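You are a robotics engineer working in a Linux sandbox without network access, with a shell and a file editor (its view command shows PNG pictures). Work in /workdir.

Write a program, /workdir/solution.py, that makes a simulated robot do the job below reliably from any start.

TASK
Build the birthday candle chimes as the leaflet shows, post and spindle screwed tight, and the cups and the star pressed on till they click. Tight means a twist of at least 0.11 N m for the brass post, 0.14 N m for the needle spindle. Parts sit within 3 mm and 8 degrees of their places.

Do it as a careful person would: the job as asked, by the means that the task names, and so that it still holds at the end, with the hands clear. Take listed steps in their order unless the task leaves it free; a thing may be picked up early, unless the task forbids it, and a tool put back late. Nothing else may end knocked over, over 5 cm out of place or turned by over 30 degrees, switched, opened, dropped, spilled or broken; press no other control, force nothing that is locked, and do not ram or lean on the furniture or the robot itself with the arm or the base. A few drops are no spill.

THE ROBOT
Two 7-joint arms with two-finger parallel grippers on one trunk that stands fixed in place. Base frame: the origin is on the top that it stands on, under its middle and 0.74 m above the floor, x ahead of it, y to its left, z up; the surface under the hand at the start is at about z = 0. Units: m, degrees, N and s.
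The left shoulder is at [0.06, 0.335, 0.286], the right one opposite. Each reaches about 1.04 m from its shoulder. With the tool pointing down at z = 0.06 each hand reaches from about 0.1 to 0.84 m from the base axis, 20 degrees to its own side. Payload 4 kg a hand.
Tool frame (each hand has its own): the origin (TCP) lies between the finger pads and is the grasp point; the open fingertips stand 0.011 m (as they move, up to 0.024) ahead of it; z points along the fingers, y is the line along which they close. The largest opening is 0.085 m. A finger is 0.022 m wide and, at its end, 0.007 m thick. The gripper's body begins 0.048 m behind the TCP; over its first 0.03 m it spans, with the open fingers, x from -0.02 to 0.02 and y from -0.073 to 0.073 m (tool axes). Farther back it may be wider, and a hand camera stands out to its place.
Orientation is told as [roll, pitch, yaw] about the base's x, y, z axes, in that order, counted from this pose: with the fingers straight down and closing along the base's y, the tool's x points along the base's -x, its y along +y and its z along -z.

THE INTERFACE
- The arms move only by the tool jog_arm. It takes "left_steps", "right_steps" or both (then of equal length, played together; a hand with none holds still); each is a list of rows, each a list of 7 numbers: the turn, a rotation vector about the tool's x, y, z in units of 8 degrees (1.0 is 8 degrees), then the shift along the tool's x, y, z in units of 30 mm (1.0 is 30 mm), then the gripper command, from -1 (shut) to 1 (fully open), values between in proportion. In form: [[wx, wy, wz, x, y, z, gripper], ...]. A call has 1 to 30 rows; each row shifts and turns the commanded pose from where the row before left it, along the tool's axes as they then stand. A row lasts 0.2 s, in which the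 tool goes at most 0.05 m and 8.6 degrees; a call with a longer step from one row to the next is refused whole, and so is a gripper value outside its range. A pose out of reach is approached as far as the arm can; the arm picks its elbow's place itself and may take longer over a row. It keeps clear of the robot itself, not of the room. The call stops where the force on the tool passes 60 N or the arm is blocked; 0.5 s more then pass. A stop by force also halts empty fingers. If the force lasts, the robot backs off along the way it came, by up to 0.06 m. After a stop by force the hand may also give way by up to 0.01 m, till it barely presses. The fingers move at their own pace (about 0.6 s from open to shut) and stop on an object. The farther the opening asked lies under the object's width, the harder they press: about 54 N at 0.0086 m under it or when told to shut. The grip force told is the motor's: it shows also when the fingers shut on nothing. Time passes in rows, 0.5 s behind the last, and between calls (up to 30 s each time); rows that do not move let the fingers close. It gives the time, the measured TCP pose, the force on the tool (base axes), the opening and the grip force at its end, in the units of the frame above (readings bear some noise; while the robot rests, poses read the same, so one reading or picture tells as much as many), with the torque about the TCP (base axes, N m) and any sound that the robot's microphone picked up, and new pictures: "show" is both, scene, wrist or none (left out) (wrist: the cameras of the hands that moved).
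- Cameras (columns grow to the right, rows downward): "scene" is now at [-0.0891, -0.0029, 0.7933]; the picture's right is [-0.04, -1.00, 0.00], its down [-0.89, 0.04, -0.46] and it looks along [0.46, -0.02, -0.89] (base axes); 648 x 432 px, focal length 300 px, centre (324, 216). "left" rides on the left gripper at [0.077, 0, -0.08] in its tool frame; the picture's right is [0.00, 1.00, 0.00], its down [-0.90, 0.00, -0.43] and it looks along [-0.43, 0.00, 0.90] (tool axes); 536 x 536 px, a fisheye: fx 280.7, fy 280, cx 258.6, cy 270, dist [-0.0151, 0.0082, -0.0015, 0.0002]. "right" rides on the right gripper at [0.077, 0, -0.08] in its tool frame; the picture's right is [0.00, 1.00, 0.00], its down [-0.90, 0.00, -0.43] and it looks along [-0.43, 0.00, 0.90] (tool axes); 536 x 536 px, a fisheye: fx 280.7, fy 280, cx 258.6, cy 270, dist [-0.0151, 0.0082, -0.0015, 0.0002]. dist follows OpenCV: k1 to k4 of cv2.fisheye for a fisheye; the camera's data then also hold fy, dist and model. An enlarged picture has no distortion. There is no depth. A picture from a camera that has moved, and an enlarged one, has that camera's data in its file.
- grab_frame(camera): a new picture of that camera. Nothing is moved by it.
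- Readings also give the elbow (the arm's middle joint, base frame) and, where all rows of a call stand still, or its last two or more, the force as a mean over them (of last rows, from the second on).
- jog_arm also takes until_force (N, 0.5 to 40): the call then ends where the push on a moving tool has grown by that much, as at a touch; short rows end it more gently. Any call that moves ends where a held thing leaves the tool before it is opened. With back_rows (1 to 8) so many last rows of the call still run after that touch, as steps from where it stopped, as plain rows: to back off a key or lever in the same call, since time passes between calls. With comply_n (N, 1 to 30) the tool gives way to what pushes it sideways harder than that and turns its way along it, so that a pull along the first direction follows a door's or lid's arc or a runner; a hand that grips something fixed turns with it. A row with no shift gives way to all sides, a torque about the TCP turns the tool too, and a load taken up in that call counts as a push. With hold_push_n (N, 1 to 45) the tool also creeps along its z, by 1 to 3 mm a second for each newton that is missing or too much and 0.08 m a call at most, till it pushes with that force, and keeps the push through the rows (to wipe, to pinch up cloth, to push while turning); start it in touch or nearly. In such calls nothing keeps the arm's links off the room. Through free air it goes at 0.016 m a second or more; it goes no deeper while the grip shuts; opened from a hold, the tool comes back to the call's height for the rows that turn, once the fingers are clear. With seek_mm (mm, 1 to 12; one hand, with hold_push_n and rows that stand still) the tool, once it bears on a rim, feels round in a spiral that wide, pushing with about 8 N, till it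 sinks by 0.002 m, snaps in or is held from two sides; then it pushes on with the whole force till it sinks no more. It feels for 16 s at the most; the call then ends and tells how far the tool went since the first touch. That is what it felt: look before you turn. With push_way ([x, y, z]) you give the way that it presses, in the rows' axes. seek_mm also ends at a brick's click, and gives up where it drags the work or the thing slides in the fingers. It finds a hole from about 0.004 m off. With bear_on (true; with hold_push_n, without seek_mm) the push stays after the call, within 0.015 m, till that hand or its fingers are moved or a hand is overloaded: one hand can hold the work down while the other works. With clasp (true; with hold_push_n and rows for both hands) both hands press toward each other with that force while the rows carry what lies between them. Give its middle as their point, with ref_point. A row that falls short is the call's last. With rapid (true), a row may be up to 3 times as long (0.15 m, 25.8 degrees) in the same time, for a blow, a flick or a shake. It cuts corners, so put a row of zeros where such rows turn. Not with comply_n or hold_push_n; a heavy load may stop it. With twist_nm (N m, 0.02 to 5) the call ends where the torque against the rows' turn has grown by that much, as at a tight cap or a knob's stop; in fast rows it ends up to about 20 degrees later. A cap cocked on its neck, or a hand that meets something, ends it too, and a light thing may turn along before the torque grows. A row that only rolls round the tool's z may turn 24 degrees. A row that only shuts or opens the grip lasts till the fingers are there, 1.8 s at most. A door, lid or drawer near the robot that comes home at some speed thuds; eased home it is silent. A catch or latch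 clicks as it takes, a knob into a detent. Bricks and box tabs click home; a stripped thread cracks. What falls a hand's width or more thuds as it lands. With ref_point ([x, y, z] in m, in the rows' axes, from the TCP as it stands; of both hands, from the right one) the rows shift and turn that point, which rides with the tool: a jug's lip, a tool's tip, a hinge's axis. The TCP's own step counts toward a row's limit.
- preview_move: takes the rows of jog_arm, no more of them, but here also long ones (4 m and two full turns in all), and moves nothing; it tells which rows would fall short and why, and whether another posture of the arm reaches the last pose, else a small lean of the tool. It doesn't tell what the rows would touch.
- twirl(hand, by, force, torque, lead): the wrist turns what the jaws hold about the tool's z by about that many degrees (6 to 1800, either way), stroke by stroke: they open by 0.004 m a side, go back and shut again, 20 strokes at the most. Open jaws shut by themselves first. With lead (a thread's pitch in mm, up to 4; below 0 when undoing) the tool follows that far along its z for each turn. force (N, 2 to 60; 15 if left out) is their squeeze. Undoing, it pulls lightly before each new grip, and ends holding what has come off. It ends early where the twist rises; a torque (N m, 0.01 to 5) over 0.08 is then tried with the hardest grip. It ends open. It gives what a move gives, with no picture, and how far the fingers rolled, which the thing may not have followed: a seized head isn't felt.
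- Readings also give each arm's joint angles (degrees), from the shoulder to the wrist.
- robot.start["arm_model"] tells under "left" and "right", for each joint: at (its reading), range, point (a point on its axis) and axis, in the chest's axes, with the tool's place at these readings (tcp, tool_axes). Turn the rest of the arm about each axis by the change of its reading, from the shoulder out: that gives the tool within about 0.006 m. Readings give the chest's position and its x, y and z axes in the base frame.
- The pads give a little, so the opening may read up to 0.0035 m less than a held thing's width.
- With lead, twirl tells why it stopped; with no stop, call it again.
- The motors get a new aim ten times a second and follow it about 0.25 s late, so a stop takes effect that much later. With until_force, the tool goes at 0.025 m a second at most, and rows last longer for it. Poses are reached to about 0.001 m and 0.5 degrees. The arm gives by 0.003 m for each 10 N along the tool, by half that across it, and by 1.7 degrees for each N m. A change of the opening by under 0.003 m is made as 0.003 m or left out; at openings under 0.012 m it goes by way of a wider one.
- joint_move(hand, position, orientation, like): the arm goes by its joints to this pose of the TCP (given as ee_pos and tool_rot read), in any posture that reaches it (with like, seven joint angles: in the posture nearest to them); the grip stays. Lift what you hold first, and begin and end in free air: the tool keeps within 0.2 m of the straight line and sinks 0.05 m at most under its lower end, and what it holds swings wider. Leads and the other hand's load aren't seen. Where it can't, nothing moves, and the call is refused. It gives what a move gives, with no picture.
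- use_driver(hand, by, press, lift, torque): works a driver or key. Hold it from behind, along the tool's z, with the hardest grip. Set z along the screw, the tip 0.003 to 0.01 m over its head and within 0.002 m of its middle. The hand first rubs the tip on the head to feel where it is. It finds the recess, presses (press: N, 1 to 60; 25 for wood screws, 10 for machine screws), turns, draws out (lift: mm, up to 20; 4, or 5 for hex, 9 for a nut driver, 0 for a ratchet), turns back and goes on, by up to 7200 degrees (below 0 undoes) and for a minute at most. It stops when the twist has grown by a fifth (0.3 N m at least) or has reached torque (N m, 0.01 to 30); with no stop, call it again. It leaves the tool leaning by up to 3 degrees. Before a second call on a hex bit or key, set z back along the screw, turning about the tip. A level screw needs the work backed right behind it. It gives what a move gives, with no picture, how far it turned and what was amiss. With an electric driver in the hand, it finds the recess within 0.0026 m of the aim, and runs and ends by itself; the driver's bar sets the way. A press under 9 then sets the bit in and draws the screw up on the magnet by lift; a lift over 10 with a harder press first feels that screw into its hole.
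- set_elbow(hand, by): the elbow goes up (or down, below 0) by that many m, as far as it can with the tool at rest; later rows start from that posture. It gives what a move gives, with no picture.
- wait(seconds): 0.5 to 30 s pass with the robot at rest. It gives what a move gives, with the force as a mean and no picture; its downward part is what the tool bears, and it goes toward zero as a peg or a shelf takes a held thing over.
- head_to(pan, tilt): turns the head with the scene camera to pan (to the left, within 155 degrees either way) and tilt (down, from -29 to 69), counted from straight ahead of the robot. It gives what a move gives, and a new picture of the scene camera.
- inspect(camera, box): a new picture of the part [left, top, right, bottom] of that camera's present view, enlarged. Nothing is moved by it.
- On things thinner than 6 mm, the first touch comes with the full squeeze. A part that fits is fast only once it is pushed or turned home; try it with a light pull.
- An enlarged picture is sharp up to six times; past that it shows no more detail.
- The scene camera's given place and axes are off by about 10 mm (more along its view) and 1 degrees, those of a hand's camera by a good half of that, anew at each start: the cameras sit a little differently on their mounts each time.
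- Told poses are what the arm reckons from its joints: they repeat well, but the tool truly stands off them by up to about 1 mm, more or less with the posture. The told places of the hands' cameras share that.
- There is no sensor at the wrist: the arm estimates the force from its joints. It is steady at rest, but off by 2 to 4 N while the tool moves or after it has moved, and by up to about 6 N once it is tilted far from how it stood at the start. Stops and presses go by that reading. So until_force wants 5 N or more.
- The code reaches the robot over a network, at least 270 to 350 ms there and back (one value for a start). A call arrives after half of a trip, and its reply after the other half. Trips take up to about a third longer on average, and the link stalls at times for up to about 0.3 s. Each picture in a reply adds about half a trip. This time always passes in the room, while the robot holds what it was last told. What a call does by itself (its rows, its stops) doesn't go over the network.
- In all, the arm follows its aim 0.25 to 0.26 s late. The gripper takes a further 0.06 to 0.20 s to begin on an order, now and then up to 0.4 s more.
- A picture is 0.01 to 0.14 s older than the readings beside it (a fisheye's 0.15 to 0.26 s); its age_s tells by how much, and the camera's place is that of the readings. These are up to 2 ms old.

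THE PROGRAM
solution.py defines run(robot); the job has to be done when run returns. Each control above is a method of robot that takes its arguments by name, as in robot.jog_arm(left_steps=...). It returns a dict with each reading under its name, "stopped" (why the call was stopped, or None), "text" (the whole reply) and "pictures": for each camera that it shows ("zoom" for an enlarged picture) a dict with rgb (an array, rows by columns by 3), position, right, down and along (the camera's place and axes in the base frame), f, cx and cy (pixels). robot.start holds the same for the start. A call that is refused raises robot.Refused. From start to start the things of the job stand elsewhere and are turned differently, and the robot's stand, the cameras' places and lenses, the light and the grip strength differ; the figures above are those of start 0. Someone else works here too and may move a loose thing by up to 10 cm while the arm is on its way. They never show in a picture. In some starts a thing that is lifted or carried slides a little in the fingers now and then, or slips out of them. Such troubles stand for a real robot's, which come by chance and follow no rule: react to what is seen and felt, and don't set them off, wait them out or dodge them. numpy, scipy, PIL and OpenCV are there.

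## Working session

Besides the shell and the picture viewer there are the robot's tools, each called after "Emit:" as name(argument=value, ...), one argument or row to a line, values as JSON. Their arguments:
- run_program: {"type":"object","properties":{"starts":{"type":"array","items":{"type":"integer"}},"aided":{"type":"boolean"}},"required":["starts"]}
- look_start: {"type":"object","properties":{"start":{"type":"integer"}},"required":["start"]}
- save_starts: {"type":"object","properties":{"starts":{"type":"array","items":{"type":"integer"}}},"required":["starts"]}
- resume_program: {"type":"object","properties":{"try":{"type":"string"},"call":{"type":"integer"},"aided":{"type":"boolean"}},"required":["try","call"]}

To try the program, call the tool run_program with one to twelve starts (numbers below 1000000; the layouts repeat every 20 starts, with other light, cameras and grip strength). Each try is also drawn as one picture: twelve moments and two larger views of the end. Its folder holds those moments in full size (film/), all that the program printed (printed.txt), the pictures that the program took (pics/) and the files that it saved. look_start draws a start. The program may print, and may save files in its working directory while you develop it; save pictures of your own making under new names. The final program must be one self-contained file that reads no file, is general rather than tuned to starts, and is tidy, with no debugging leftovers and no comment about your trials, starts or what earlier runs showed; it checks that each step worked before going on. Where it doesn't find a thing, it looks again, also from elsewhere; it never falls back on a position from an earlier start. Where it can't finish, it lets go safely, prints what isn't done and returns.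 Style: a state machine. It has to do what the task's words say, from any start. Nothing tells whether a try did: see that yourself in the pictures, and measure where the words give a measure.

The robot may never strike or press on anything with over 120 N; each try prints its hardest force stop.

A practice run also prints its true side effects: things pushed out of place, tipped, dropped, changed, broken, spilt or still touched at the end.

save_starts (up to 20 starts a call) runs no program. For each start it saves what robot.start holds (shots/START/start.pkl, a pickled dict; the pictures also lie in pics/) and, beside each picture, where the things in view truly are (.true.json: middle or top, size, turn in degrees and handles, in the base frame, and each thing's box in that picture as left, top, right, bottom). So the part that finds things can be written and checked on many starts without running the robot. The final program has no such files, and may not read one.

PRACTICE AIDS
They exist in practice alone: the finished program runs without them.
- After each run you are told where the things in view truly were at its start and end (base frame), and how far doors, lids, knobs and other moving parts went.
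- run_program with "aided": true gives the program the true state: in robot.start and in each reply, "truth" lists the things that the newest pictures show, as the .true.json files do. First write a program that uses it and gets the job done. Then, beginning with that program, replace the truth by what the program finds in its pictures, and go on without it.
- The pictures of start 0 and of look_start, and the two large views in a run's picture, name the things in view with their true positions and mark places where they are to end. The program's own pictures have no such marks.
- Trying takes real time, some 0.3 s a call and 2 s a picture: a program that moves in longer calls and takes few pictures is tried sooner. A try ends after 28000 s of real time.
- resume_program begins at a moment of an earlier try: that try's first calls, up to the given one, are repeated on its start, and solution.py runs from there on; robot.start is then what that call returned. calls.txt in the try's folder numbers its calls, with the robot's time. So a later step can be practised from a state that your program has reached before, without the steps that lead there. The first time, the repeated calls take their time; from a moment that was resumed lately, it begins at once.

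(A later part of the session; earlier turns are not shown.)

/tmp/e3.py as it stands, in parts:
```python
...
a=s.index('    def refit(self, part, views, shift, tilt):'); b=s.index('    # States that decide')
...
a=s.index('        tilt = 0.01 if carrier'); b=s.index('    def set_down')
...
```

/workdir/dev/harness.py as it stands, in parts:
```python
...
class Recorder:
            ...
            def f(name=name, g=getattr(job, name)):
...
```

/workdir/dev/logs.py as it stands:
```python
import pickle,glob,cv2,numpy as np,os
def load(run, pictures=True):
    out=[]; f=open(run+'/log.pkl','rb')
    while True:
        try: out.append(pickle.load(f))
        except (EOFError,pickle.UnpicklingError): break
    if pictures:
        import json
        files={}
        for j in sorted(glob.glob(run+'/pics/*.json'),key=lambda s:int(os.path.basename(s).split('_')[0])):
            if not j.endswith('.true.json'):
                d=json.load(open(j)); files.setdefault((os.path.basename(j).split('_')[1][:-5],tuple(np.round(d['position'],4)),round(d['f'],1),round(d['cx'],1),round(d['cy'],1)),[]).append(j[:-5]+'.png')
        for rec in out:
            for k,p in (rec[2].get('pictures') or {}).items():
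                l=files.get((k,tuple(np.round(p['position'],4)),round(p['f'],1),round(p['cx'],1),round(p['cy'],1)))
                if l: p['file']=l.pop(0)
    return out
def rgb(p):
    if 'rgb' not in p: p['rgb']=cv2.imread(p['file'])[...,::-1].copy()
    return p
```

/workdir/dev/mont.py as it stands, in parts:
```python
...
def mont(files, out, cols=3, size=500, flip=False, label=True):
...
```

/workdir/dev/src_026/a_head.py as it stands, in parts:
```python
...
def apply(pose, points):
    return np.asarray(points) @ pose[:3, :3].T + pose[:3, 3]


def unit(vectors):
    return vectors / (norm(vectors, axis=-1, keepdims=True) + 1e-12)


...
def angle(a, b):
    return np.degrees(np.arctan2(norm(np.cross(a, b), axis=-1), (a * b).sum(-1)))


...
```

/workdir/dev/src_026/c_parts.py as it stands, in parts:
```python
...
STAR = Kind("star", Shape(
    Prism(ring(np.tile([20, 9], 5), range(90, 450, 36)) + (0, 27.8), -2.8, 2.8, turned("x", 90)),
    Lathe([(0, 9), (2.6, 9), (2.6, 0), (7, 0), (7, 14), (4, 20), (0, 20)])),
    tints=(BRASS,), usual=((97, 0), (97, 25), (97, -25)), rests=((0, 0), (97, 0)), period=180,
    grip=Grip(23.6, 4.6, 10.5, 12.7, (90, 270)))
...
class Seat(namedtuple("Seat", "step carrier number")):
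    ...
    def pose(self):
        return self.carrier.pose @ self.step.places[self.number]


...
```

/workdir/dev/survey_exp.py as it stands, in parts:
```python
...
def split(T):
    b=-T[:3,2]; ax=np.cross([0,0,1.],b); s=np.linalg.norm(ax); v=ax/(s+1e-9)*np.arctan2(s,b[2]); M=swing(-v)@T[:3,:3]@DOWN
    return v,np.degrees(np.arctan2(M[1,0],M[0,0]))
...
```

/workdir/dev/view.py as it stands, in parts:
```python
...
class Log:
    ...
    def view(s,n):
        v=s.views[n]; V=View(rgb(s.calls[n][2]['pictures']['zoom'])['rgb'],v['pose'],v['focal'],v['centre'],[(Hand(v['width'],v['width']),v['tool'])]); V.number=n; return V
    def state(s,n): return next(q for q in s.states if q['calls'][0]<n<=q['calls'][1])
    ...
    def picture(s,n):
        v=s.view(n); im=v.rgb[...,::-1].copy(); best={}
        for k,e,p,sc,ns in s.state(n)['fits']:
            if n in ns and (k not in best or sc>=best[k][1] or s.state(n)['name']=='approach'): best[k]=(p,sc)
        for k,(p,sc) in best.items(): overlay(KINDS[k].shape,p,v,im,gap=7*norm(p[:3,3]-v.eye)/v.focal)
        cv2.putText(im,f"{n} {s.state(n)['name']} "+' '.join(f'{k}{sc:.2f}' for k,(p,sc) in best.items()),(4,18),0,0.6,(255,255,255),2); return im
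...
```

```bash
cd /workdir && export OMP_NUM_THREADS=1; python3 dev/calls.py 026_start63 772 792 | cut -c1-300
```

```text
772 preview l 12r d=[135.0 658.4 134.7] w=[0.5 -60.0 1.1] g45.0 every row is in reach
773 jog_arm l 1r d=[0.0 0.0 0.0] w=[0.0 0.0 0.0] g32.6  t1502 p=[240.7 709.6 360.9] r=[-0.1 0.0 179.8] F=[0.1 -0.3 -0.4] Tz=-0.08 w32.8/0
774 preview l 12r d=[648.7 825.4 541.0] w=[-22.5 20.7 109.5] g32.6 every row is in reach
775 jog_arm l 30r d=[849.4 748.0 338.6] w=[-22.5 20.7 109.5] g32.6  t1509 p=[157.1 -283.7 330.2] r=[-5.3 35.1 68.7] F=[0.2 1.5 -1.1] Tz=-0.12 w32.8/0
776 jog_arm l 7r d=[-157.4 20.3 221.7] w=[0.0 0.0 -0.0] g32.6  t1511 p=[157.5 -282.9 57.7] r=[-5.2 35.3 68.7] F=[-1.0 1.5 0.5] Tz=0.03 w32.8/0
777 inspect l 
778 jog_arm l 15r d=[1.3 -1.2 35.0] w=[-0.7 -1.1 -0.8] g32.6 {until_force: 8} t1516 p=[152.8 -304.1 29.9] r=[-3.7 34.2 69.7] F=[0.0 1.9 -1.2] Tz=-0.03 w32.8/0
779 jog_arm l 1r d=[0.0 0.0 0.0] w=[0.0 0.0 0.0] g19.0  t1518 p=[153.0 -303.9 29.9] r=[-3.7 34.2 69.7] F=[-0.1 2.0 -1.3] Tz=-0.05 w23.6/25
780 jog_arm l 5r d=[16.9 -1.6 -24.8] w=[-0.0 -0.0 0.0] g19.0  t1520 p=[153.5 -303.5 59.6] r=[-3.7 34.2 69.7] F=[-0.9 0.6 -2.2] Tz=0.06 w23.6/25
781 preview l 13r d=[-75.6 -219.8 -306.5] w=[-20.4 -47.6 -124.7] g19.0 every row is in reach
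782 jog_arm l 27r d=[-66.4 -229.7 -302.6] w=[-20.4 -47.6 -124.7] g19.0  t1526 p=[232.1 53.1 260.7] r=[-0.1 -59.9 178.8] F=[-1.8 0.8 0.7] Tz=0.0 w23.6/25
783 inspect l 
784 jog_arm l 1r d=[8.3 0.0 4.8] w=[0.0 0.0 0.0] g19.0  t1529 p=[232.0 52.9 250.7] r=[0.0 -59.9 178.7] F=[-0.9 1.7 2.1] Tz=0.21 w23.6/25
785 inspect l 
786 inspect l 
787 jog_arm l 2r d=[13.5 0.7 3.6] w=[0.3 -2.6 -0.7] g19.0  t1532 p=[235.2 51.7 237.5] r=[-1.0 -62.4 179.9] F=[-2.1 1.8 0.8] Tz=0.32 w23.6/25
788 jog_arm l 1r d=[0.4 -0.4 -0.1] w=[0.4 -0.1 -0.2] g19.0  t1533 p=[235.1 52.6 237.6] r=[-2.1 -62.3 -179.6] F=[-2.3 0.9 1.0] Tz=0.16 w23.6/25
789 jog_arm l 10r d=[12.9 0.7 6.3] w=[-0.3 -0.2 0.1] g19.0 {until_force: 6} t1534 p=[235.6 51.6 235.2] r=[-1.9 -62.7 -179.6] F=[-2.5 1.2 1.7] Tz=0.09 w23.6/26 STOP stopped in row 5 (left hand): the force on the tool changed by as much
790 jog_arm l 5r d=[0.0 0.0 0.0] w=[0.0 0.0 0.0] g19.0 {hold_push_n: 8 seek_mm: 3} t1539 p=[236.3 53.4 223.9] r=[-2.0 -64.1 -179.8] F=[-1.8 0.9 0.8] Tz=0.1 w17.2/0 STOP stopped in row 5 (left hand): the held thing left the tool; the comman heard: thud
791 wait r {seconds: 1} t1540 p=[240.3 -709.9 360.2] r=[0.0 0.0 -179.7] F=[1.3 1.7 0.1] Tz=-0.04 w24.8/0
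792 jog_arm l 3r d=[-37.1 -0.6 -38.0] w=[-0.0 -0.0 -0.0] g19.0  t1542 p=[254.2 53.3 275.0] r=[-1.9 -63.9 -179.8] F=[-1.4 1.2 -0.3] Tz=0.04 w17.2/0
```

```bash
cd /workdir && export OMP_NUM_THREADS=1; cat dev/inserts.py; python3 dev/inserts.py 022 025 026 | tail -70
```

```text
exec(open('/workdir/dev/view.py').read().split("if __name__")[0])
from collections import defaultdict
rows=defaultdict(list)
for d in sorted(sum((glob.glob(f'/workdir/runs/{a}_*') for a in sys.argv[1:]),[])):
    run=os.path.basename(d); L=Log(run)
    for k,s in enumerate(L.states):
        if s['name']!='insert' or not s['fits']: continue
        name=s['fits'][0][0]; sn=L.states[k-1]['snap']; held=sn['arms'][sn['arm']]['held']
        slant=angle(held[:3,2],-Z); (_,e,p,sc,ns),(_,_,p2,sc2,_)=s['fits'][:2]; tool=L.views[ns[0]]['tool']
        q=p2 if sc2>sc+0.08 else p
        tw=between(inv(tool)@e,inv(tool)@q); foot=(q-e)[:3,3]; f=foot@tool[:3,:3]
        calls=L.calls[s['calls'][0]+1:s['calls'][1]+1]; seeks=sum('seek_mm' in a for _,a,_ in calls); n=len(s['fits'])//3
        rows[name].append((slant,np.degrees(tw[4]),norm(foot[:2])*1e3,seeks,n,sc2>sc+0.08,run[:3]+run[-3:],s['calls'][0]))
for name,R in rows.items():
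    A=np.array([r[:6] for r in R],float)
    print(name,len(R),'pitch med %.1f sd %.1f'%(np.median(A[:,1]),1.48*np.median(abs(A[:,1]-np.median(A[:,1])))),'foot med %.1f'%np.median(A[:,2]),'seek',int((A[:,3]>0).sum()),'retry',int((A[:,4]>1).sum()),'slid',int(A[:,5].sum()))
    for r in R:
        if r[4]>1 or name=='candle' and r[0]>35: print('    slant %.0f pitch %.1f foot %.1f seeks %d tries %d slid %d %s #%d'%r)
post 36 pitch med 0.1 sd 0.1 foot med 0.5 seek 0 retry 0 slid 0
cup 142 pitch med 0.1 sd 0.2 foot med 0.3 seek 8 retry 1 slid 0
    slant 0 pitch 0.2 foot 2.1 seeks 2 tries 2 slid 0 025t45 #299
candle 139 pitch med -0.6 sd 0.6 foot med 0.9 seek 4 retry 1 slid 1
    slant 60 pitch -0.1 foot 0.8 seeks 0 tries 1 slid 0 025t42 #606
    slant 60 pitch -1.8 foot 1.8 seeks 3 tries 3 slid 0 025t44 #448
    slant 60 pitch -1.5 foot 1.6 seeks 0 tries 1 slid 0 025t44 #575
    slant 60 pitch -0.8 foot 0.7 seeks 0 tries 1 slid 0 026t53 #514
    slant 75 pitch -0.0 foot 0.6 seeks 0 tries 1 slid 0 026t54 #374
    slant 60 pitch -0.1 foot 0.6 seeks 0 tries 1 slid 0 026t55 #457
    slant 75 pitch -1.6 foot 0.6 seeks 0 tries 1 slid 0 026t58 #459
    slant 60 pitch -0.7 foot 0.3 seeks 0 tries 1 slid 0 026t65 #380
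bracket 33 pitch med 0.2 sd 0.3 foot med 0.4 seek 0 retry 0 slid 0
spindle 33 pitch med 1.1 sd 1.4 foot med 0.2 seek 33 retry 0 slid 2
bell 64 pitch med -0.2 sd 0.9 foot med 0.4 seek 6 retry 1 slid 0
    slant 30 pitch -0.6 foot 0.1 seeks 3 tries 3 slid 0 025t40 #625
wheel 29 pitch med -0.1 sd 0.2 foot med 0.4 seek 0 retry 0 slid 0
star 27 pitch med 0.0 sd 0.3 foot med 0.3 seek 2 retry 0 slid 0
```

```bash
cd /workdir && export OMP_NUM_THREADS=1; python3 dev/view.py 026_start63 /tmp/a.png 777 783 785 786 797 799 && python3 dev/view.py 026_start57 /tmp/b.png 754 757 769 && grep -h "star" runs/022_start37/trace.txt | cut -c1-150
```

```text
 1259 #637 r choose   star     cpu 0.0  -> FIND
 1259 #637 r find     star     cpu 2.5 sta0.63 sta0.66 sta0.12 sta0.13 sta0.77 sta0.76 sta0.69 -> PLAN
 1264 #642 r plan     star     cpu 3.3 cost 3.5* -> APPROACH
 1264 #643 r approach star     cpu 0.8 sta0.58 sta0.15 sta0.55 sta0.70 -> PLAN
 1279 #647 l plan     star     cpu 1.7 cost 3.7* -> APPROACH
 1287 #653 l approach star     cpu 1.2 sta0.60 sta0.60 sta0.47 sta0.82 -> PICK
 1300 #659 l pick     star     cpu 0.0  -> SET_DOWN
 1309 #662 l set_down star     cpu 1.0  -> TROUBLE the star has left the fingers
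 1320 #665 l recover  star     cpu 0.0  -> REVIEW
 1324 #667 l review   star     cpu 4.0 bas0.25 bas0.76 bas0.23 bas0.25 bas0.67 bas0.23 bas0.25 -> CHOOSE
 1329 #670 l choose   star     cpu 0.0  -> FIND
 1329 #670 l find     star     cpu 1.9 sta0.65 sta0.15 sta0.15 sta0.15 sta0.87 sta0.87 sta0.78 -> PLAN
 1337 #675 l plan     star     cpu 2.2 cost 5.5 -> APPROACH
 1337 #677 l approach star     cpu 0.8 sta0.65 sta0.65 sta0.60 sta0.76 -> PICK
 1348 #681 l pick     star     cpu 0.0  -> CARRY
 1356 #684 l carry    star     cpu 0.8 bas0.52 -> INSERT
 1363 #687 l insert   star     cpu 1.2 sta0.77 sta0.77 whe0.50 whe0.27 whe0.22 -> CHECK
 1377 #696 l check    star     cpu 0.5 sta0.89 sta0.87 sta0.90 -> CHOOSE
 1377 #697 l choose   star     cpu 0.0  -> PRESS
 1377 #697 l press    star     cpu 0.9 sta0.72 sta0.71 sta0.72 -> CHOOSE
 1398 #706 l choose   star     cpu 0.0  -> INSPECT
 1398 #706 l inspect  star     cpu 5.4 whe0.18 can0.87 can0.78 can0.73 can0.74 bel0.88 bel0.77 -> FINISH
 1418 #717 l finish   star     cpu 0.1  -> DONE
```

View /tmp/a.png

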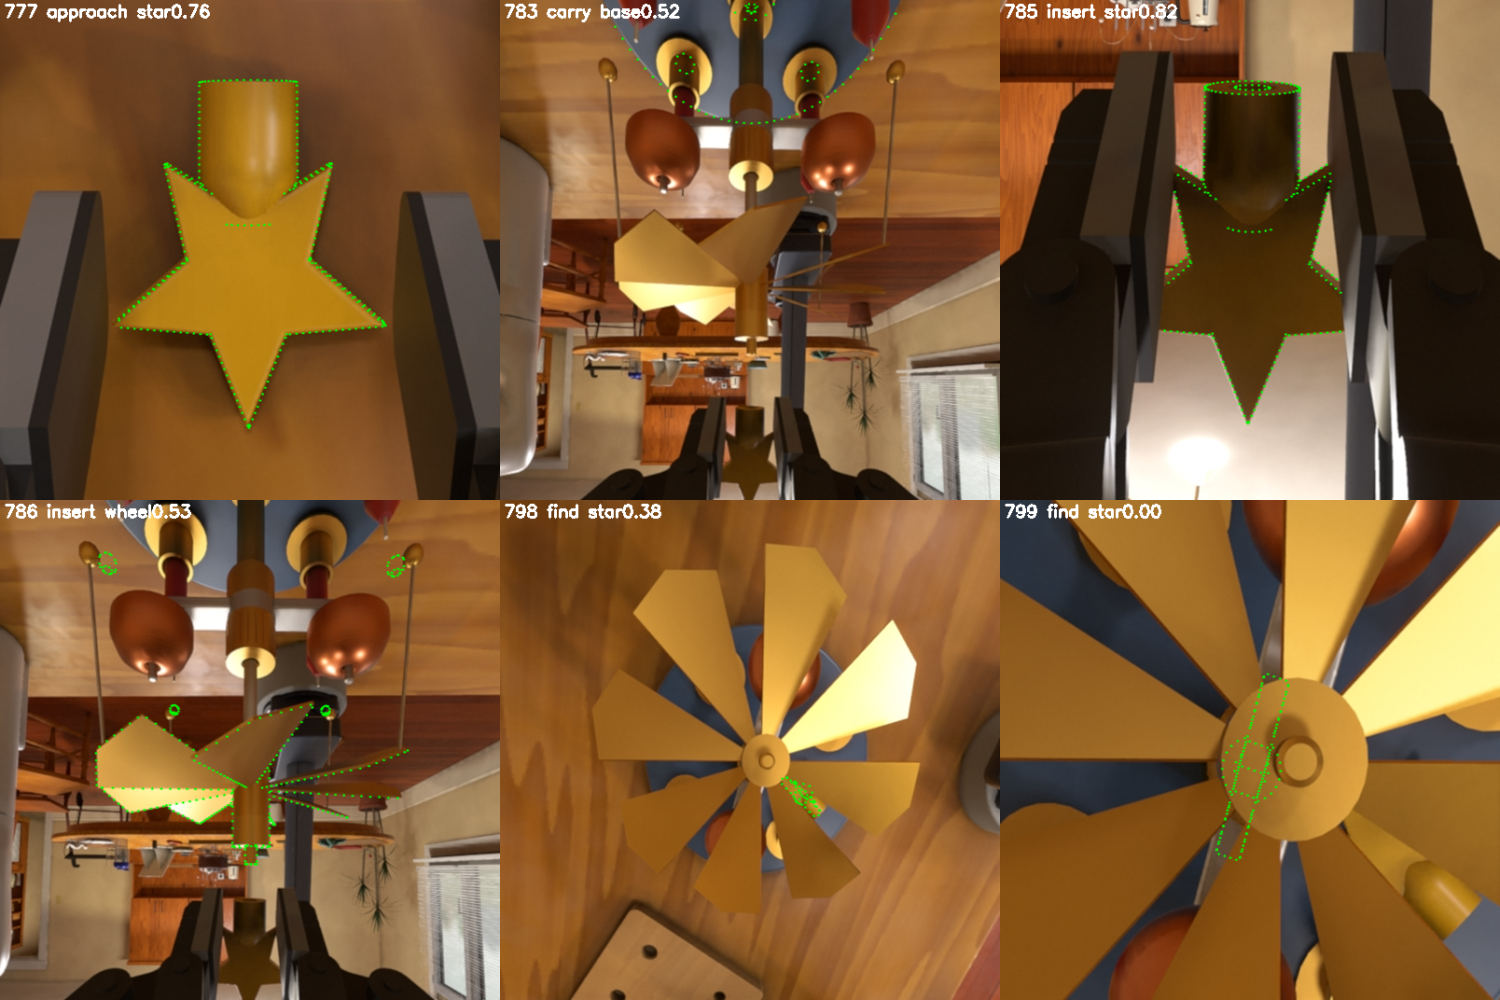

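View /tmp/b.png

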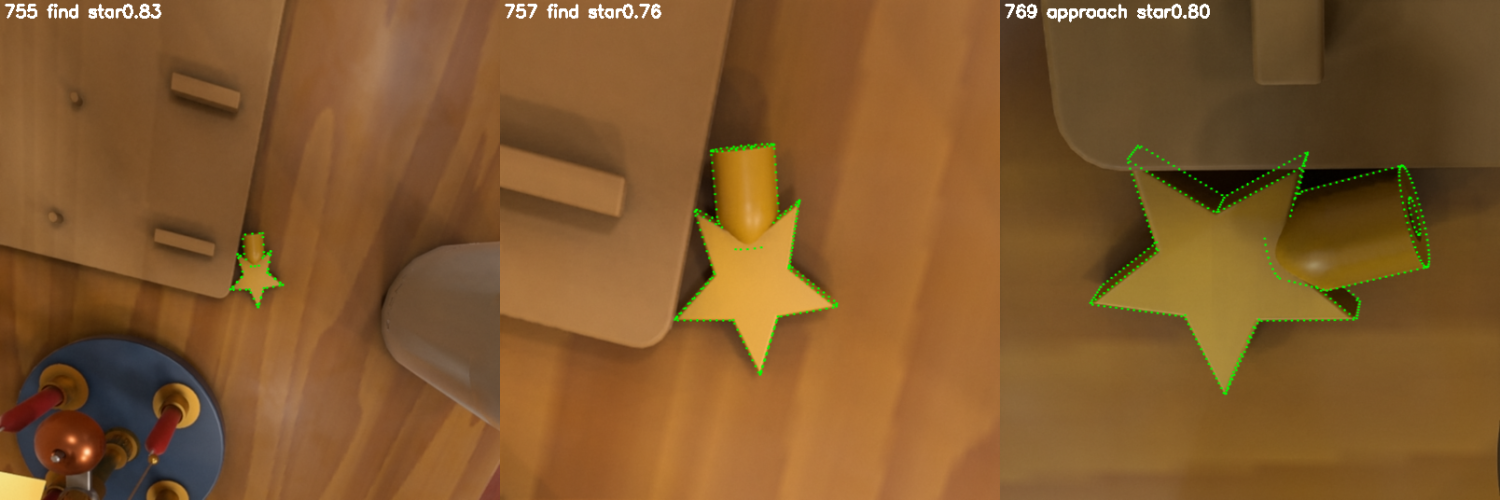

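```bash
cd /workdir && export OMP_NUM_THREADS=1; cat > dev/aims.py <<'EOF'
exec(open('/workdir/dev/view.py').read().split("if __name__")[0])
want=sys.argv[1]
for d in sorted(sum((glob.glob(f'/workdir/runs/{a}_*') for a in sys.argv[2:]),[])):
    run=os.path.basename(d); L=Log(run)
    for k,s in enumerate(L.states):
        if s['name']!='insert' or not s['fits'] or s['fits'][0][0]!=want: continue
        (_,e,p,sc,ns),(_,_,p2,sc2,_)=s['fits'][:2]; q=p2 if sc2>sc+0.08 else p
        w=max(s['fits'][2:5],key=lambda f:f[3]); tool=L.views[ns[0]]['tool']
        tr=L.calls[w[4][0]][2].get('truth') or []; tr0=L.calls[ns[0]][2].get('truth') or []
        if k and run.endswith('XX'): print(tr)
        def mid(tr,name):
            for t in tr:
                if name in t['name']: return np.array(t.get('middle',t.get('centre',t.get('top'))))
        tw,ts=mid(tr,'wheel'),mid(tr0,'star'); tb=mid(tr,'base')
        if tw is None or ts is None: print(run,'no truth',[t['name'] for t in tr][:3]); continue
        fwd=unit(tool[:3,2]*[1,1,0]); side=np.cross(Z,fwd); P=lambda v:np.round([v@fwd*1e3,v@side*1e3],1)
        peg=apply(w[2],0.09*Z); before=apply(w[1],0.09*Z); sm=apply(q,STAR.shape.middle)
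        calls=L.calls[s['calls'][0]+1:s['calls'][1]+1]; seeks=sum('seek_mm' in a for _,a,_ in calls)
        print(run,'lean %.0f'%angle(tool[:3,2],-Z),'peg-true',P(peg-tw),'prior-true',P(before-tw),'wheel-base',P(tw-tb) if tb is not None else '','star-true',P(sm-ts),'tilt %.1f'%angle(w[2][:3,2],Z),'sc %.2f'%w[3],'seeks',seeks,s['result'][-12:])
EOF
python3 - <<'EOF'
exec(open('/workdir/dev/view.py').read().split("if __name__")[0])
L=Log('026_start63'); print(L.calls[786][2].get('truth'))
EOF
python3 dev/aims.py star 022 025 026
```

```text
[{'name': 'blue chime base', 'centre': [0.21, 0.053, 0.019], 'size': [0.17, 0.17, 0.038], 'yaw': 86.0, 'tilt': 0, 'foot_top_z': [0.0, 0.038]}, {'name': 'red chime candle', 'centre': [0.171, 0.098, 0.071], 'size': [0.013, 0.013, 0.09], 'yaw': 153.0, 'tilt': 0, 'foot_top_z': [0.027, 0.116]}, {'name': 'red chime candle', 'centre': [0.255, 0.093, 0.071], 'size': [0.013, 0.013, 0.09], 'yaw': -177.0, 'tilt': 0, 'foot_top_z': [0.027, 0.116]}, {'name': 'red chime candle', 'centre': [0.165, 0.014, 0.071], 'size': [0.013, 0.013, 0.09], 'yaw': 169.0, 'tilt': 0, 'foot_top_z': [0.027, 0.116]}, {'name': 'red chime candle', 'centre': [0.249, 0.008, 0.071], 'size': [0.013, 0.013, 0.09], 'yaw': -158.0, 'tilt': 0, 'foot_top_z': [0.027, 0.116]}, {'name': 'steel bell bracket', 'centre': [0.21, 0.053, 0.123], 'size': [0.104, 0.022, 0.034], 'yaw': -92.0, 'tilt': 0, 'foot_top_z': [0.106, 0.14]}, {'name': 'copper bell', 'centre': [0.209, 0.009, 0.124], 'size': [0.036, 0.036, 0.02], 'yaw': 22.0, 'tilt': 0, 'foot_top_z': [0.114, 0.134]}, {'name': 'copper bell', 'centre': [0.211, 0.097, 0.124], 'size': [0.036, 0.036, 0.02], 'yaw': -125.0, 'tilt': 0, 'foot_top_z': [0.114, 0.134]}, {'name': 'brass vane wheel', 'centre': [0.21, 0.053, 0.175], 'size': [0.128, 0.128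, 0.094], 'yaw': 179.0, 'tilt': 0, 'foot_top_z': [0.128, 0.222]}, {'name': 'brass candle cup', 'centre': [0.17, 0.098, 0.03], 'size': [0.036, 0.036, 0.033], 'yaw': 31.0, 'tilt': 0, 'foot_top_z': [0.013, 0.046]}, {'name': 'brass candle cup', 'centre': [0.249, 0.008, 0.03], 'size': [0.036, 0.036, 0.033], 'yaw': -89.0, 'tilt': 0, 'foot_top_z': [0.013, 0.046]}, {'name': 'brass candle cup', 'centre': [0.165, 0.014, 0.03], 'size': [0.036, 0.036, 0.033], 'yaw': 75.0, 'tilt': 0, 'foot_top_z': [0.013, 0.046]}, {'name': 'brass candle cup', 'centre': [0.255, 0.093, 0.03], 'size': [0.036, 0.036, 0.033], 'yaw': 10.0, 'tilt': 0, 'foot_top_z': [0.013, 0.046]}, {'name': 'brass post', 'centre': [0.21, 0.053, 0.075], 'size': [0.022, 0.022, 0.097], 'yaw': -71.0, 'tilt': 0, 'foot_top_z': [0.026, 0.123]}, {'name': 'needle spindle', 'centre': [0.21, 0.053, 0.158], 'size': [0.022, 0.022, 0.088], 'yaw': -49.0, 'tilt': 0, 'foot_top_z': [0.114, 0.202]}, {'name': 'yellow star', 'centre': [0.209, 0.053, 0.261], 'size': [0.038, 0.014, 0.048], 'yaw': -93.0, 'tilt': 3, 'foot_top_z': [0.236, 0.285]}]
022_start20 lean 60 peg-true [-1.2  0.2] prior-true [-1.   0.5] wheel-base [0. 0.] star-true [ 0.4 -0.4] tilt 0.4 sc 0.74 seeks 0 State.CHECK
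022_start21 lean 52 peg-true [-1.1 -0.3] prior-true [-0.8 -0.6] wheel-base [0. 0.] star-true [-0.9 -0.7] tilt 0.2 sc 0.81 seeks 0 State.CHECK
022_start22 lean 52 peg-true [-0.6 -0.4] prior-true [-0.3  0.1] wheel-base [-1. -0.] star-true [-1.   0.4] tilt 0.3 sc 0.82 seeks 0 State.CHECK
022_start23 lean 60 peg-true [-0.6 -0.4] prior-true [-0.5 -0.4] wheel-base [0. 0.] star-true [-0.1  0.3] tilt 0.4 sc 0.53 seeks 0 State.CHECK
022_start24 lean 60 peg-true [-1.9 -0.2] prior-true [-2.2  0.5] wheel-base [0.4 0.9] star-true [-0.3  0.3] tilt 0.5 sc 0.53 seeks 1 State.CHECK
022_start29 lean 60 peg-true [-1.2  0.2] prior-true [-1.2  0.9] wheel-base [0. 0.] star-true [ 0.7 -0. ] tilt 0.3 sc 0.57 seeks 0 State.CHECK
022_start30 lean 60 peg-true [-1.4 -0.5] prior-true [-1.5 -0.4] wheel-base [0. 0.] star-true [-0.7 -0.4] tilt 0.4 sc 0.73 seeks 0 State.CHECK
022_start32 lean 52 peg-true [-1.7  1.4] prior-true [-1.9  1.3] wheel-base [0. 0.] star-true [-1.3  1.6] tilt 0.2 sc 0.84 seeks 0 State.CHECK
022_start35 lean 45 peg-true [-0.9  0.4] prior-true [-0.4 -0.2] wheel-base [-1.  -0.1] star-true [-1.6  0.5] tilt 0.2 sc 0.64 seeks 0 State.CHECK
022_start36 lean 45 peg-true [-0.2  0.7] prior-true [-0.5  0.1] wheel-base [ 0.1 -1. ] star-true [-0.6 -0.2] tilt 0.2 sc 0.83 seeks 0 State.CHECK
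022_start37 lean 60 peg-true [-1.2  0.4] prior-true [-0.7  0.3] wheel-base [0. 0.] star-true [-0.1  0.3] tilt 0.3 sc 0.50 seeks 0 State.CHECK
022_start39 lean 52 peg-true [-0.1 -0.2] prior-true [-0.4  0.1] wheel-base [0. 0.] star-true [ 0.6 -0.2] tilt 0.0 sc 0.85 seeks 0 State.CHECK
025_start41 lean 52 peg-true [-0.3  1.3] prior-true [-0.5  1.8] wheel-base [0. 0.] star-true [0.1 1. ] tilt 0.5 sc 0.81 seeks 0 State.CHECK
025_start42 lean 52 peg-true [-1.8  0.2] prior-true [-1.7  0.1] wheel-base [ 0. -1.] star-true [-0.9 -0.3] tilt 0.0 sc 0.81 seeks 0 State.CHECK
025_start44 lean 60 peg-true [-1.   0.4] prior-true [-0.9 -0.5] wheel-base [0. 0.] star-true [0.1 0.1] tilt 0.1 sc 0.49 seeks 0 State.CHECK
025_start46 lean 52 peg-true [-1.3  0.2] prior-true [-1.2  0.3] wheel-base [0. 0.] star-true [-0.9  0.8] tilt 0.1 sc 0.84 seeks 0 State.CHECK
025_start47 lean 60 peg-true [-1.9 -0.8] prior-true [-1.9 -0.8] wheel-base [-0.1  1. ] star-true [-1.3 -0.3] tilt 0.3 sc 0.52 seeks 0 State.CHECK
025_start48 lean 52 peg-true [-0.6 -0.3] prior-true [-0.8 -0. ] wheel-base [0. 0.] star-true [-0.7  0.1] tilt 0.1 sc 0.83 seeks 0 State.CHECK
025_start50 lean 60 peg-true [-0.9 -0.4] prior-true [-0.8 -0.3] wheel-base [-1.  -0.1] star-true [-0.8  0. ] tilt 0.1 sc 0.77 seeks 0 State.CHECK
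025_start51 lean 52 peg-true [-0.9  0.8] prior-true [-0.7  0.4] wheel-base [-1.  0.] star-true [-1.3  0.6] tilt 0.3 sc 0.84 seeks 0 State.CHECK
026_start53 lean 52 peg-true [-1.   1.1] prior-true [-0.9  1.3] wheel-base [ 0.2 -1. ] star-true [-0.4  1.1] tilt 0.6 sc 0.82 seeks 0 State.CHECK
026_start54 lean 45 peg-true [-0.8 -1.4] prior-true [-0.6 -2. ] wheel-base [ 1. -0.] star-true [-0.1 -1.2] tilt 0.2 sc 0.80 seeks 0 State.CHECK
026_start58 lean 52 peg-true [-0.7 -0.3] prior-true [-0.5 -0.3] wheel-base [-1.  -0.2] star-true [-0.6 -0.3] tilt 0.6 sc 0.80 seeks 0 State.CHECK
026_start60 lean 60 peg-true [-1.  -0.1] prior-true [-0.8  0.1] wheel-base [-0.2  1. ] star-true [-0.3  0.7] tilt 0.6 sc 0.79 seeks 0 State.CHECK
026_start63 lean 60 peg-true [-2.   0.1] prior-true [-1.7 -0.4] wheel-base [0. 0.] star-true [-0.2  0.3] tilt 0.4 sc 0.53 seeks 1  the fingers
026_start65 lean 52 peg-true [-0.8  0.1] prior-true [-1.  -0.5] wheel-base [-0.  1.] star-true [-0.2 -0.3] tilt 0.4 sc 0.85 seeks 0 State.CHECK
026_start69 lean 60 peg-true [-2.1  0. ] prior-true [-1.9  0.5] wheel-base [0. 0.] star-true [ 0.4 -0.2] tilt 0.7 sc 0.56 seeks 0 State.CHECK
```

```bash
cd /workdir && export OMP_NUM_THREADS=1; python3 - <<'EOF'
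exec(open('/workdir/dev/view.py').read().split("if __name__")[0])
ims=[]
for run in '022_start21','022_start24','026_start69','022_start30','026_start60','025_start47':
    L=Log(run)
    for s in L.states:
        if s['name']=='insert' and s['fits'] and s['fits'][0][0]=='star':
            n=s['fits'][2][4][0]; ims.append(L.picture(n)); v=L.views[n]; print(run,np.round(v['pose'][:3,3],3),np.round(s['fits'][2][2][:3,3],3))
mont(ims,'/tmp/a.png',3,600)
EOF
```

```text
022_start21 [ 0.337 -0.143  0.367] [ 0.381 -0.153  0.128]
022_start24 [ 0.232 -0.058  0.225] [0.177 0.055 0.128]
026_start69 [0.329 0.022 0.231] [0.195 0.043 0.128]
022_start30 [ 0.251 -0.041  0.361] [ 0.236 -0.099  0.128]
026_start60 [0.268 0.048 0.367] [0.212 0.051 0.128]
025_start47 [0.327 0.082 0.224] [ 0.313 -0.044  0.128]
```

View /tmp/a.png

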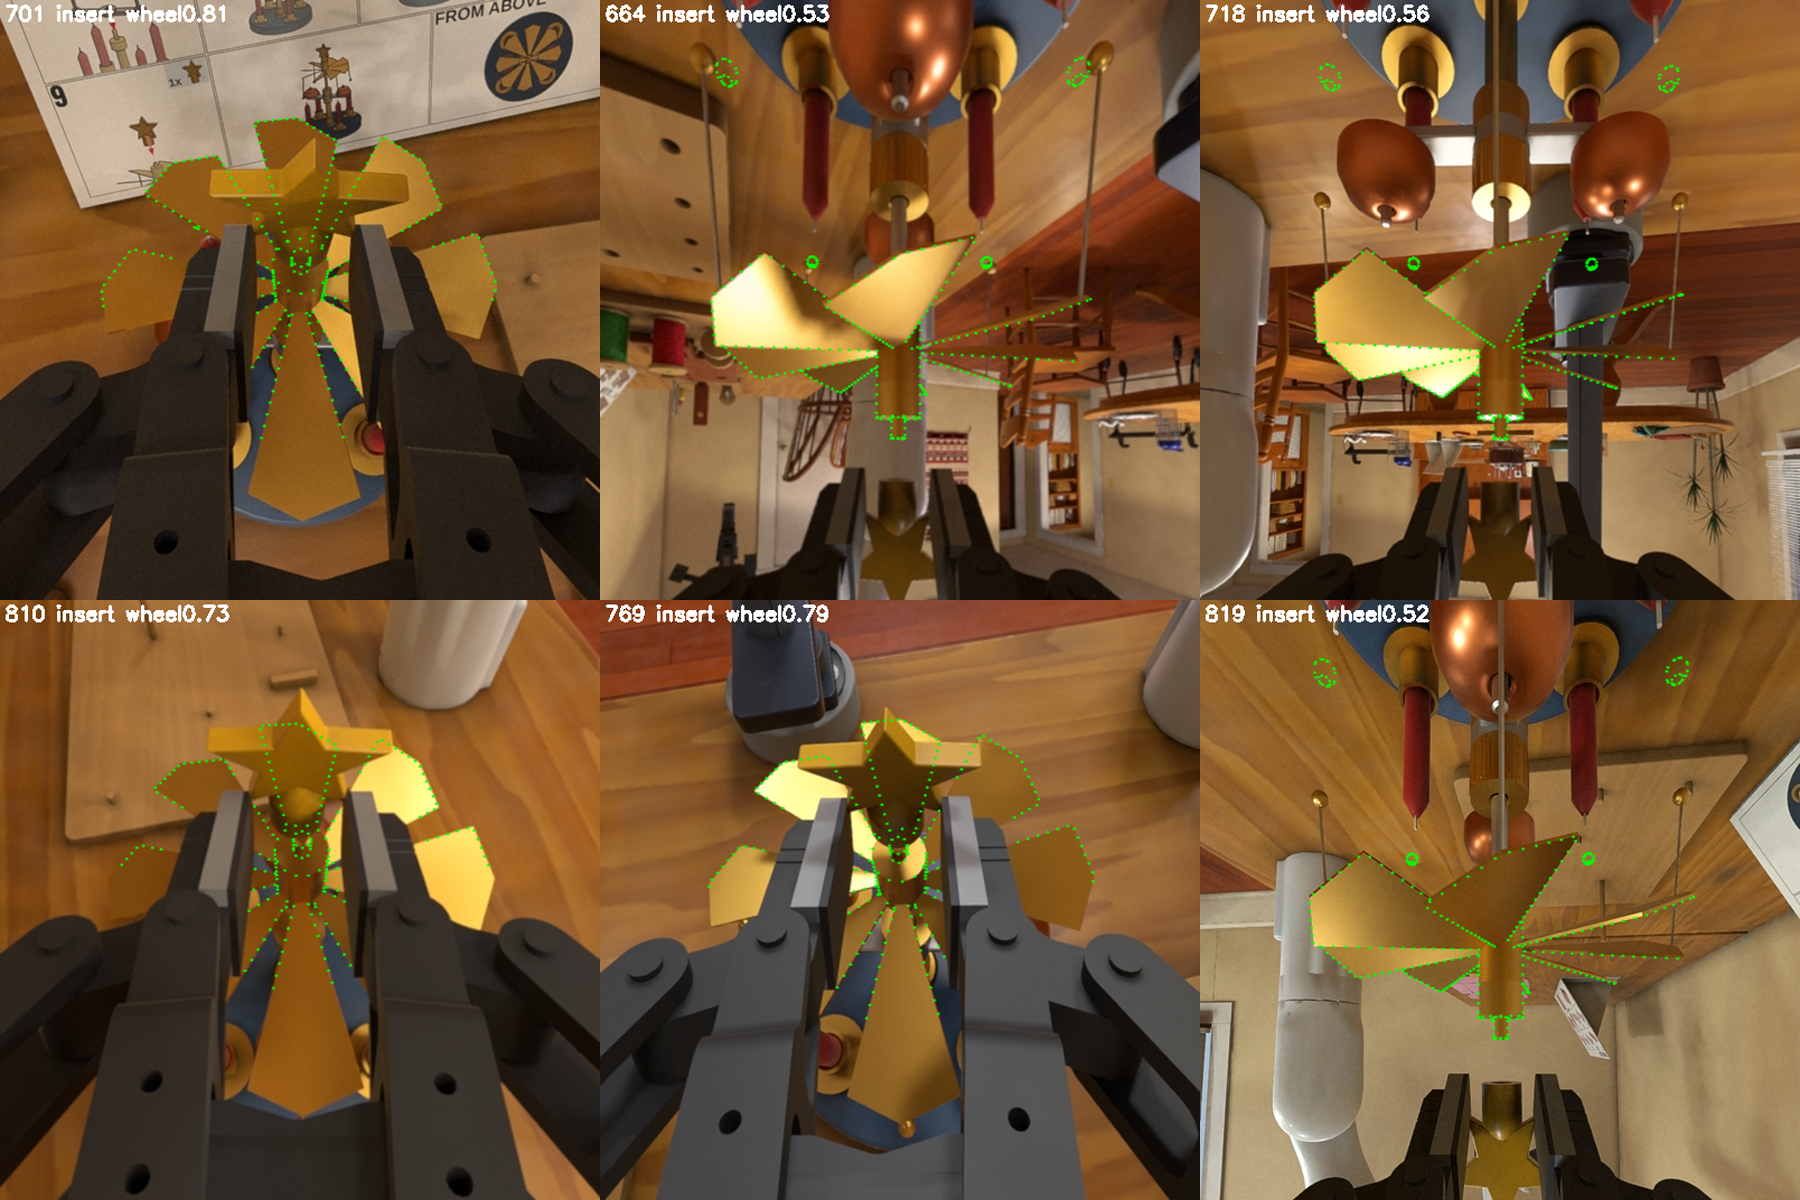

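```bash
cd /workdir && export OMP_NUM_THREADS=1; grep -n -i -A22 "def drag" dev/src_025/*.py | cut -d: -f2- | cut -c1-200 | head -70; python3 - <<'EOF'
exec(open('/workdir/dev/view.py').read().split("if __name__")[0])
for run in '022_start37','026_start57':
    L=Log(run); last=None
    for n,(name,a,r) in enumerate(L.calls):
        for t in r.get('truth') or []:
            if 'star' in t['name'] and (last is None or norm(np.array(t['centre'])-last)>0.002):
                last=np.array(t['centre']); print(run,n,t['centre'],t['yaw'],t['tilt'])
L=Log('026_start69'); v=L.view(718); s=L.state(718); w=s['fits'][2][2]
k=v.rgb.shape[0]/600
for px in (121,200),(480,198),(472,345):
    ray=v.pose[:3,:3]@np.r_[(np.array(px)*k-v.centre)/v.focal,1]; axis=np.array([0.194,0.043,0]); fwd=unit((axis-v.eye)*[1,1,0])
    t=((axis-v.eye)@fwd)/(ray@fwd); p=v.eye+t*ray; print(px,'r',norm((p-axis)[:2])*1e3,'z',(p[2]-0.128)*1e3)
print([ (t['name'],t['centre'],t['yaw']) for t in L.calls[718][2]['truth'] if 'wheel' in t['name']], v.eye)
EOF
```

```text
414:    def drag(self):
dev/src_025/i_job.py-415-        """Draws a part that no grasp reaches toward the open, with the shut fingertips pressing on it."""
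dev/src_025/i_job.py-416-        part, around = self.part, self.around(self.part)
dev/src_025/i_job.py-417-        shift = way_out(part, around)
dev/src_025/i_job.py-418-        tools = touches(part, shift)
dev/src_025/i_job.py-419-

dev/src_025/i_job.py-421-            return tools, sum(around.costs(arm, SHUT, frame(share * shift) @ tools) for share in (0, 0.5, 1))
dev/src_025/i_job.py-422-
dev/src_025/i_job.py-423-        tool, arm = self.come_near(0, options), self.arm
dev/src_025/i_job.py-424-        self.reach_in(tool)
dev/src_025/i_job.py-425-        arm.feel(raised(tool, -12 * MM), pace=0.7)
dev/src_025/i_job.py-426-        arm.feel(frame(shift) @ arm.pose, pace=3, force=15)
dev/src_025/i_job.py-427-        part.pose = frame(shift) @ part.pose
dev/src_025/i_job.py-428-        arm.lift(6 * MM)
dev/src_025/i_job.py-429-        self.release()
dev/src_025/i_job.py-430-        return State.REVIEW
dev/src_025/i_job.py-431-
dev/src_025/i_job.py-432-    # States that fasten a part
dev/src_025/i_job.py-433-

dev/src_025/i_job.py-435-        return any(arm.snapped for arm in self.arms)
dev/src_025/i_job.py-436-
022_start37 0 [0.209, -0.327, 0.01] 175.0 83
022_start37 95 [0.207, -0.326, 0.009] -180.0 84
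022_start37 102 [0.205, -0.325, 0.009] -170.0 86
022_start37 106 [0.205, -0.323, 0.006] -161.0 97
022_start37 662 [0.204, -0.323, 0.036] -161.0 96
022_start37 664 [0.449, 0.04, 0.025] -101.0 96
022_start37 665 [0.456, 0.045, 0.006] -56.0 97
022_start37 684 [0.455, 0.045, 0.036] -56.0 97
022_start37 686 [0.28, -0.169, 0.269] 7.0 1
022_start37 688 [0.28, -0.169, 0.26] 7.0 1
022_start37 691 [0.281, -0.168, 0.248] 7.0 0
022_start37 693 [0.281, -0.168, 0.238] 7.0 2
022_start37 705 [0.28, -0.17, 0.238] -87.0 1
026_start57 0 [0.209, -0.327, 0.01] 175.0 83
026_start57 90 [0.207, -0.326, 0.009] -179.0 84
026_start57 96 [0.205, -0.325, 0.009] -169.0 86
026_start57 100 [0.205, -0.323, 0.006] -161.0 97
026_start57 771 [0.202, -0.322, 0.006] -152.0 97
(121, 200) r 69.5162872028966 z 2.136106661581122
(480, 198) r 68.663915997009 z 0.5331976836213947
(472, 345) r 63.52889696431842 z 58.650264722499706
[('brass vane wheel', [0.194, 0.044, 0.175], 127.0)] [0.329 0.022 0.231]
```

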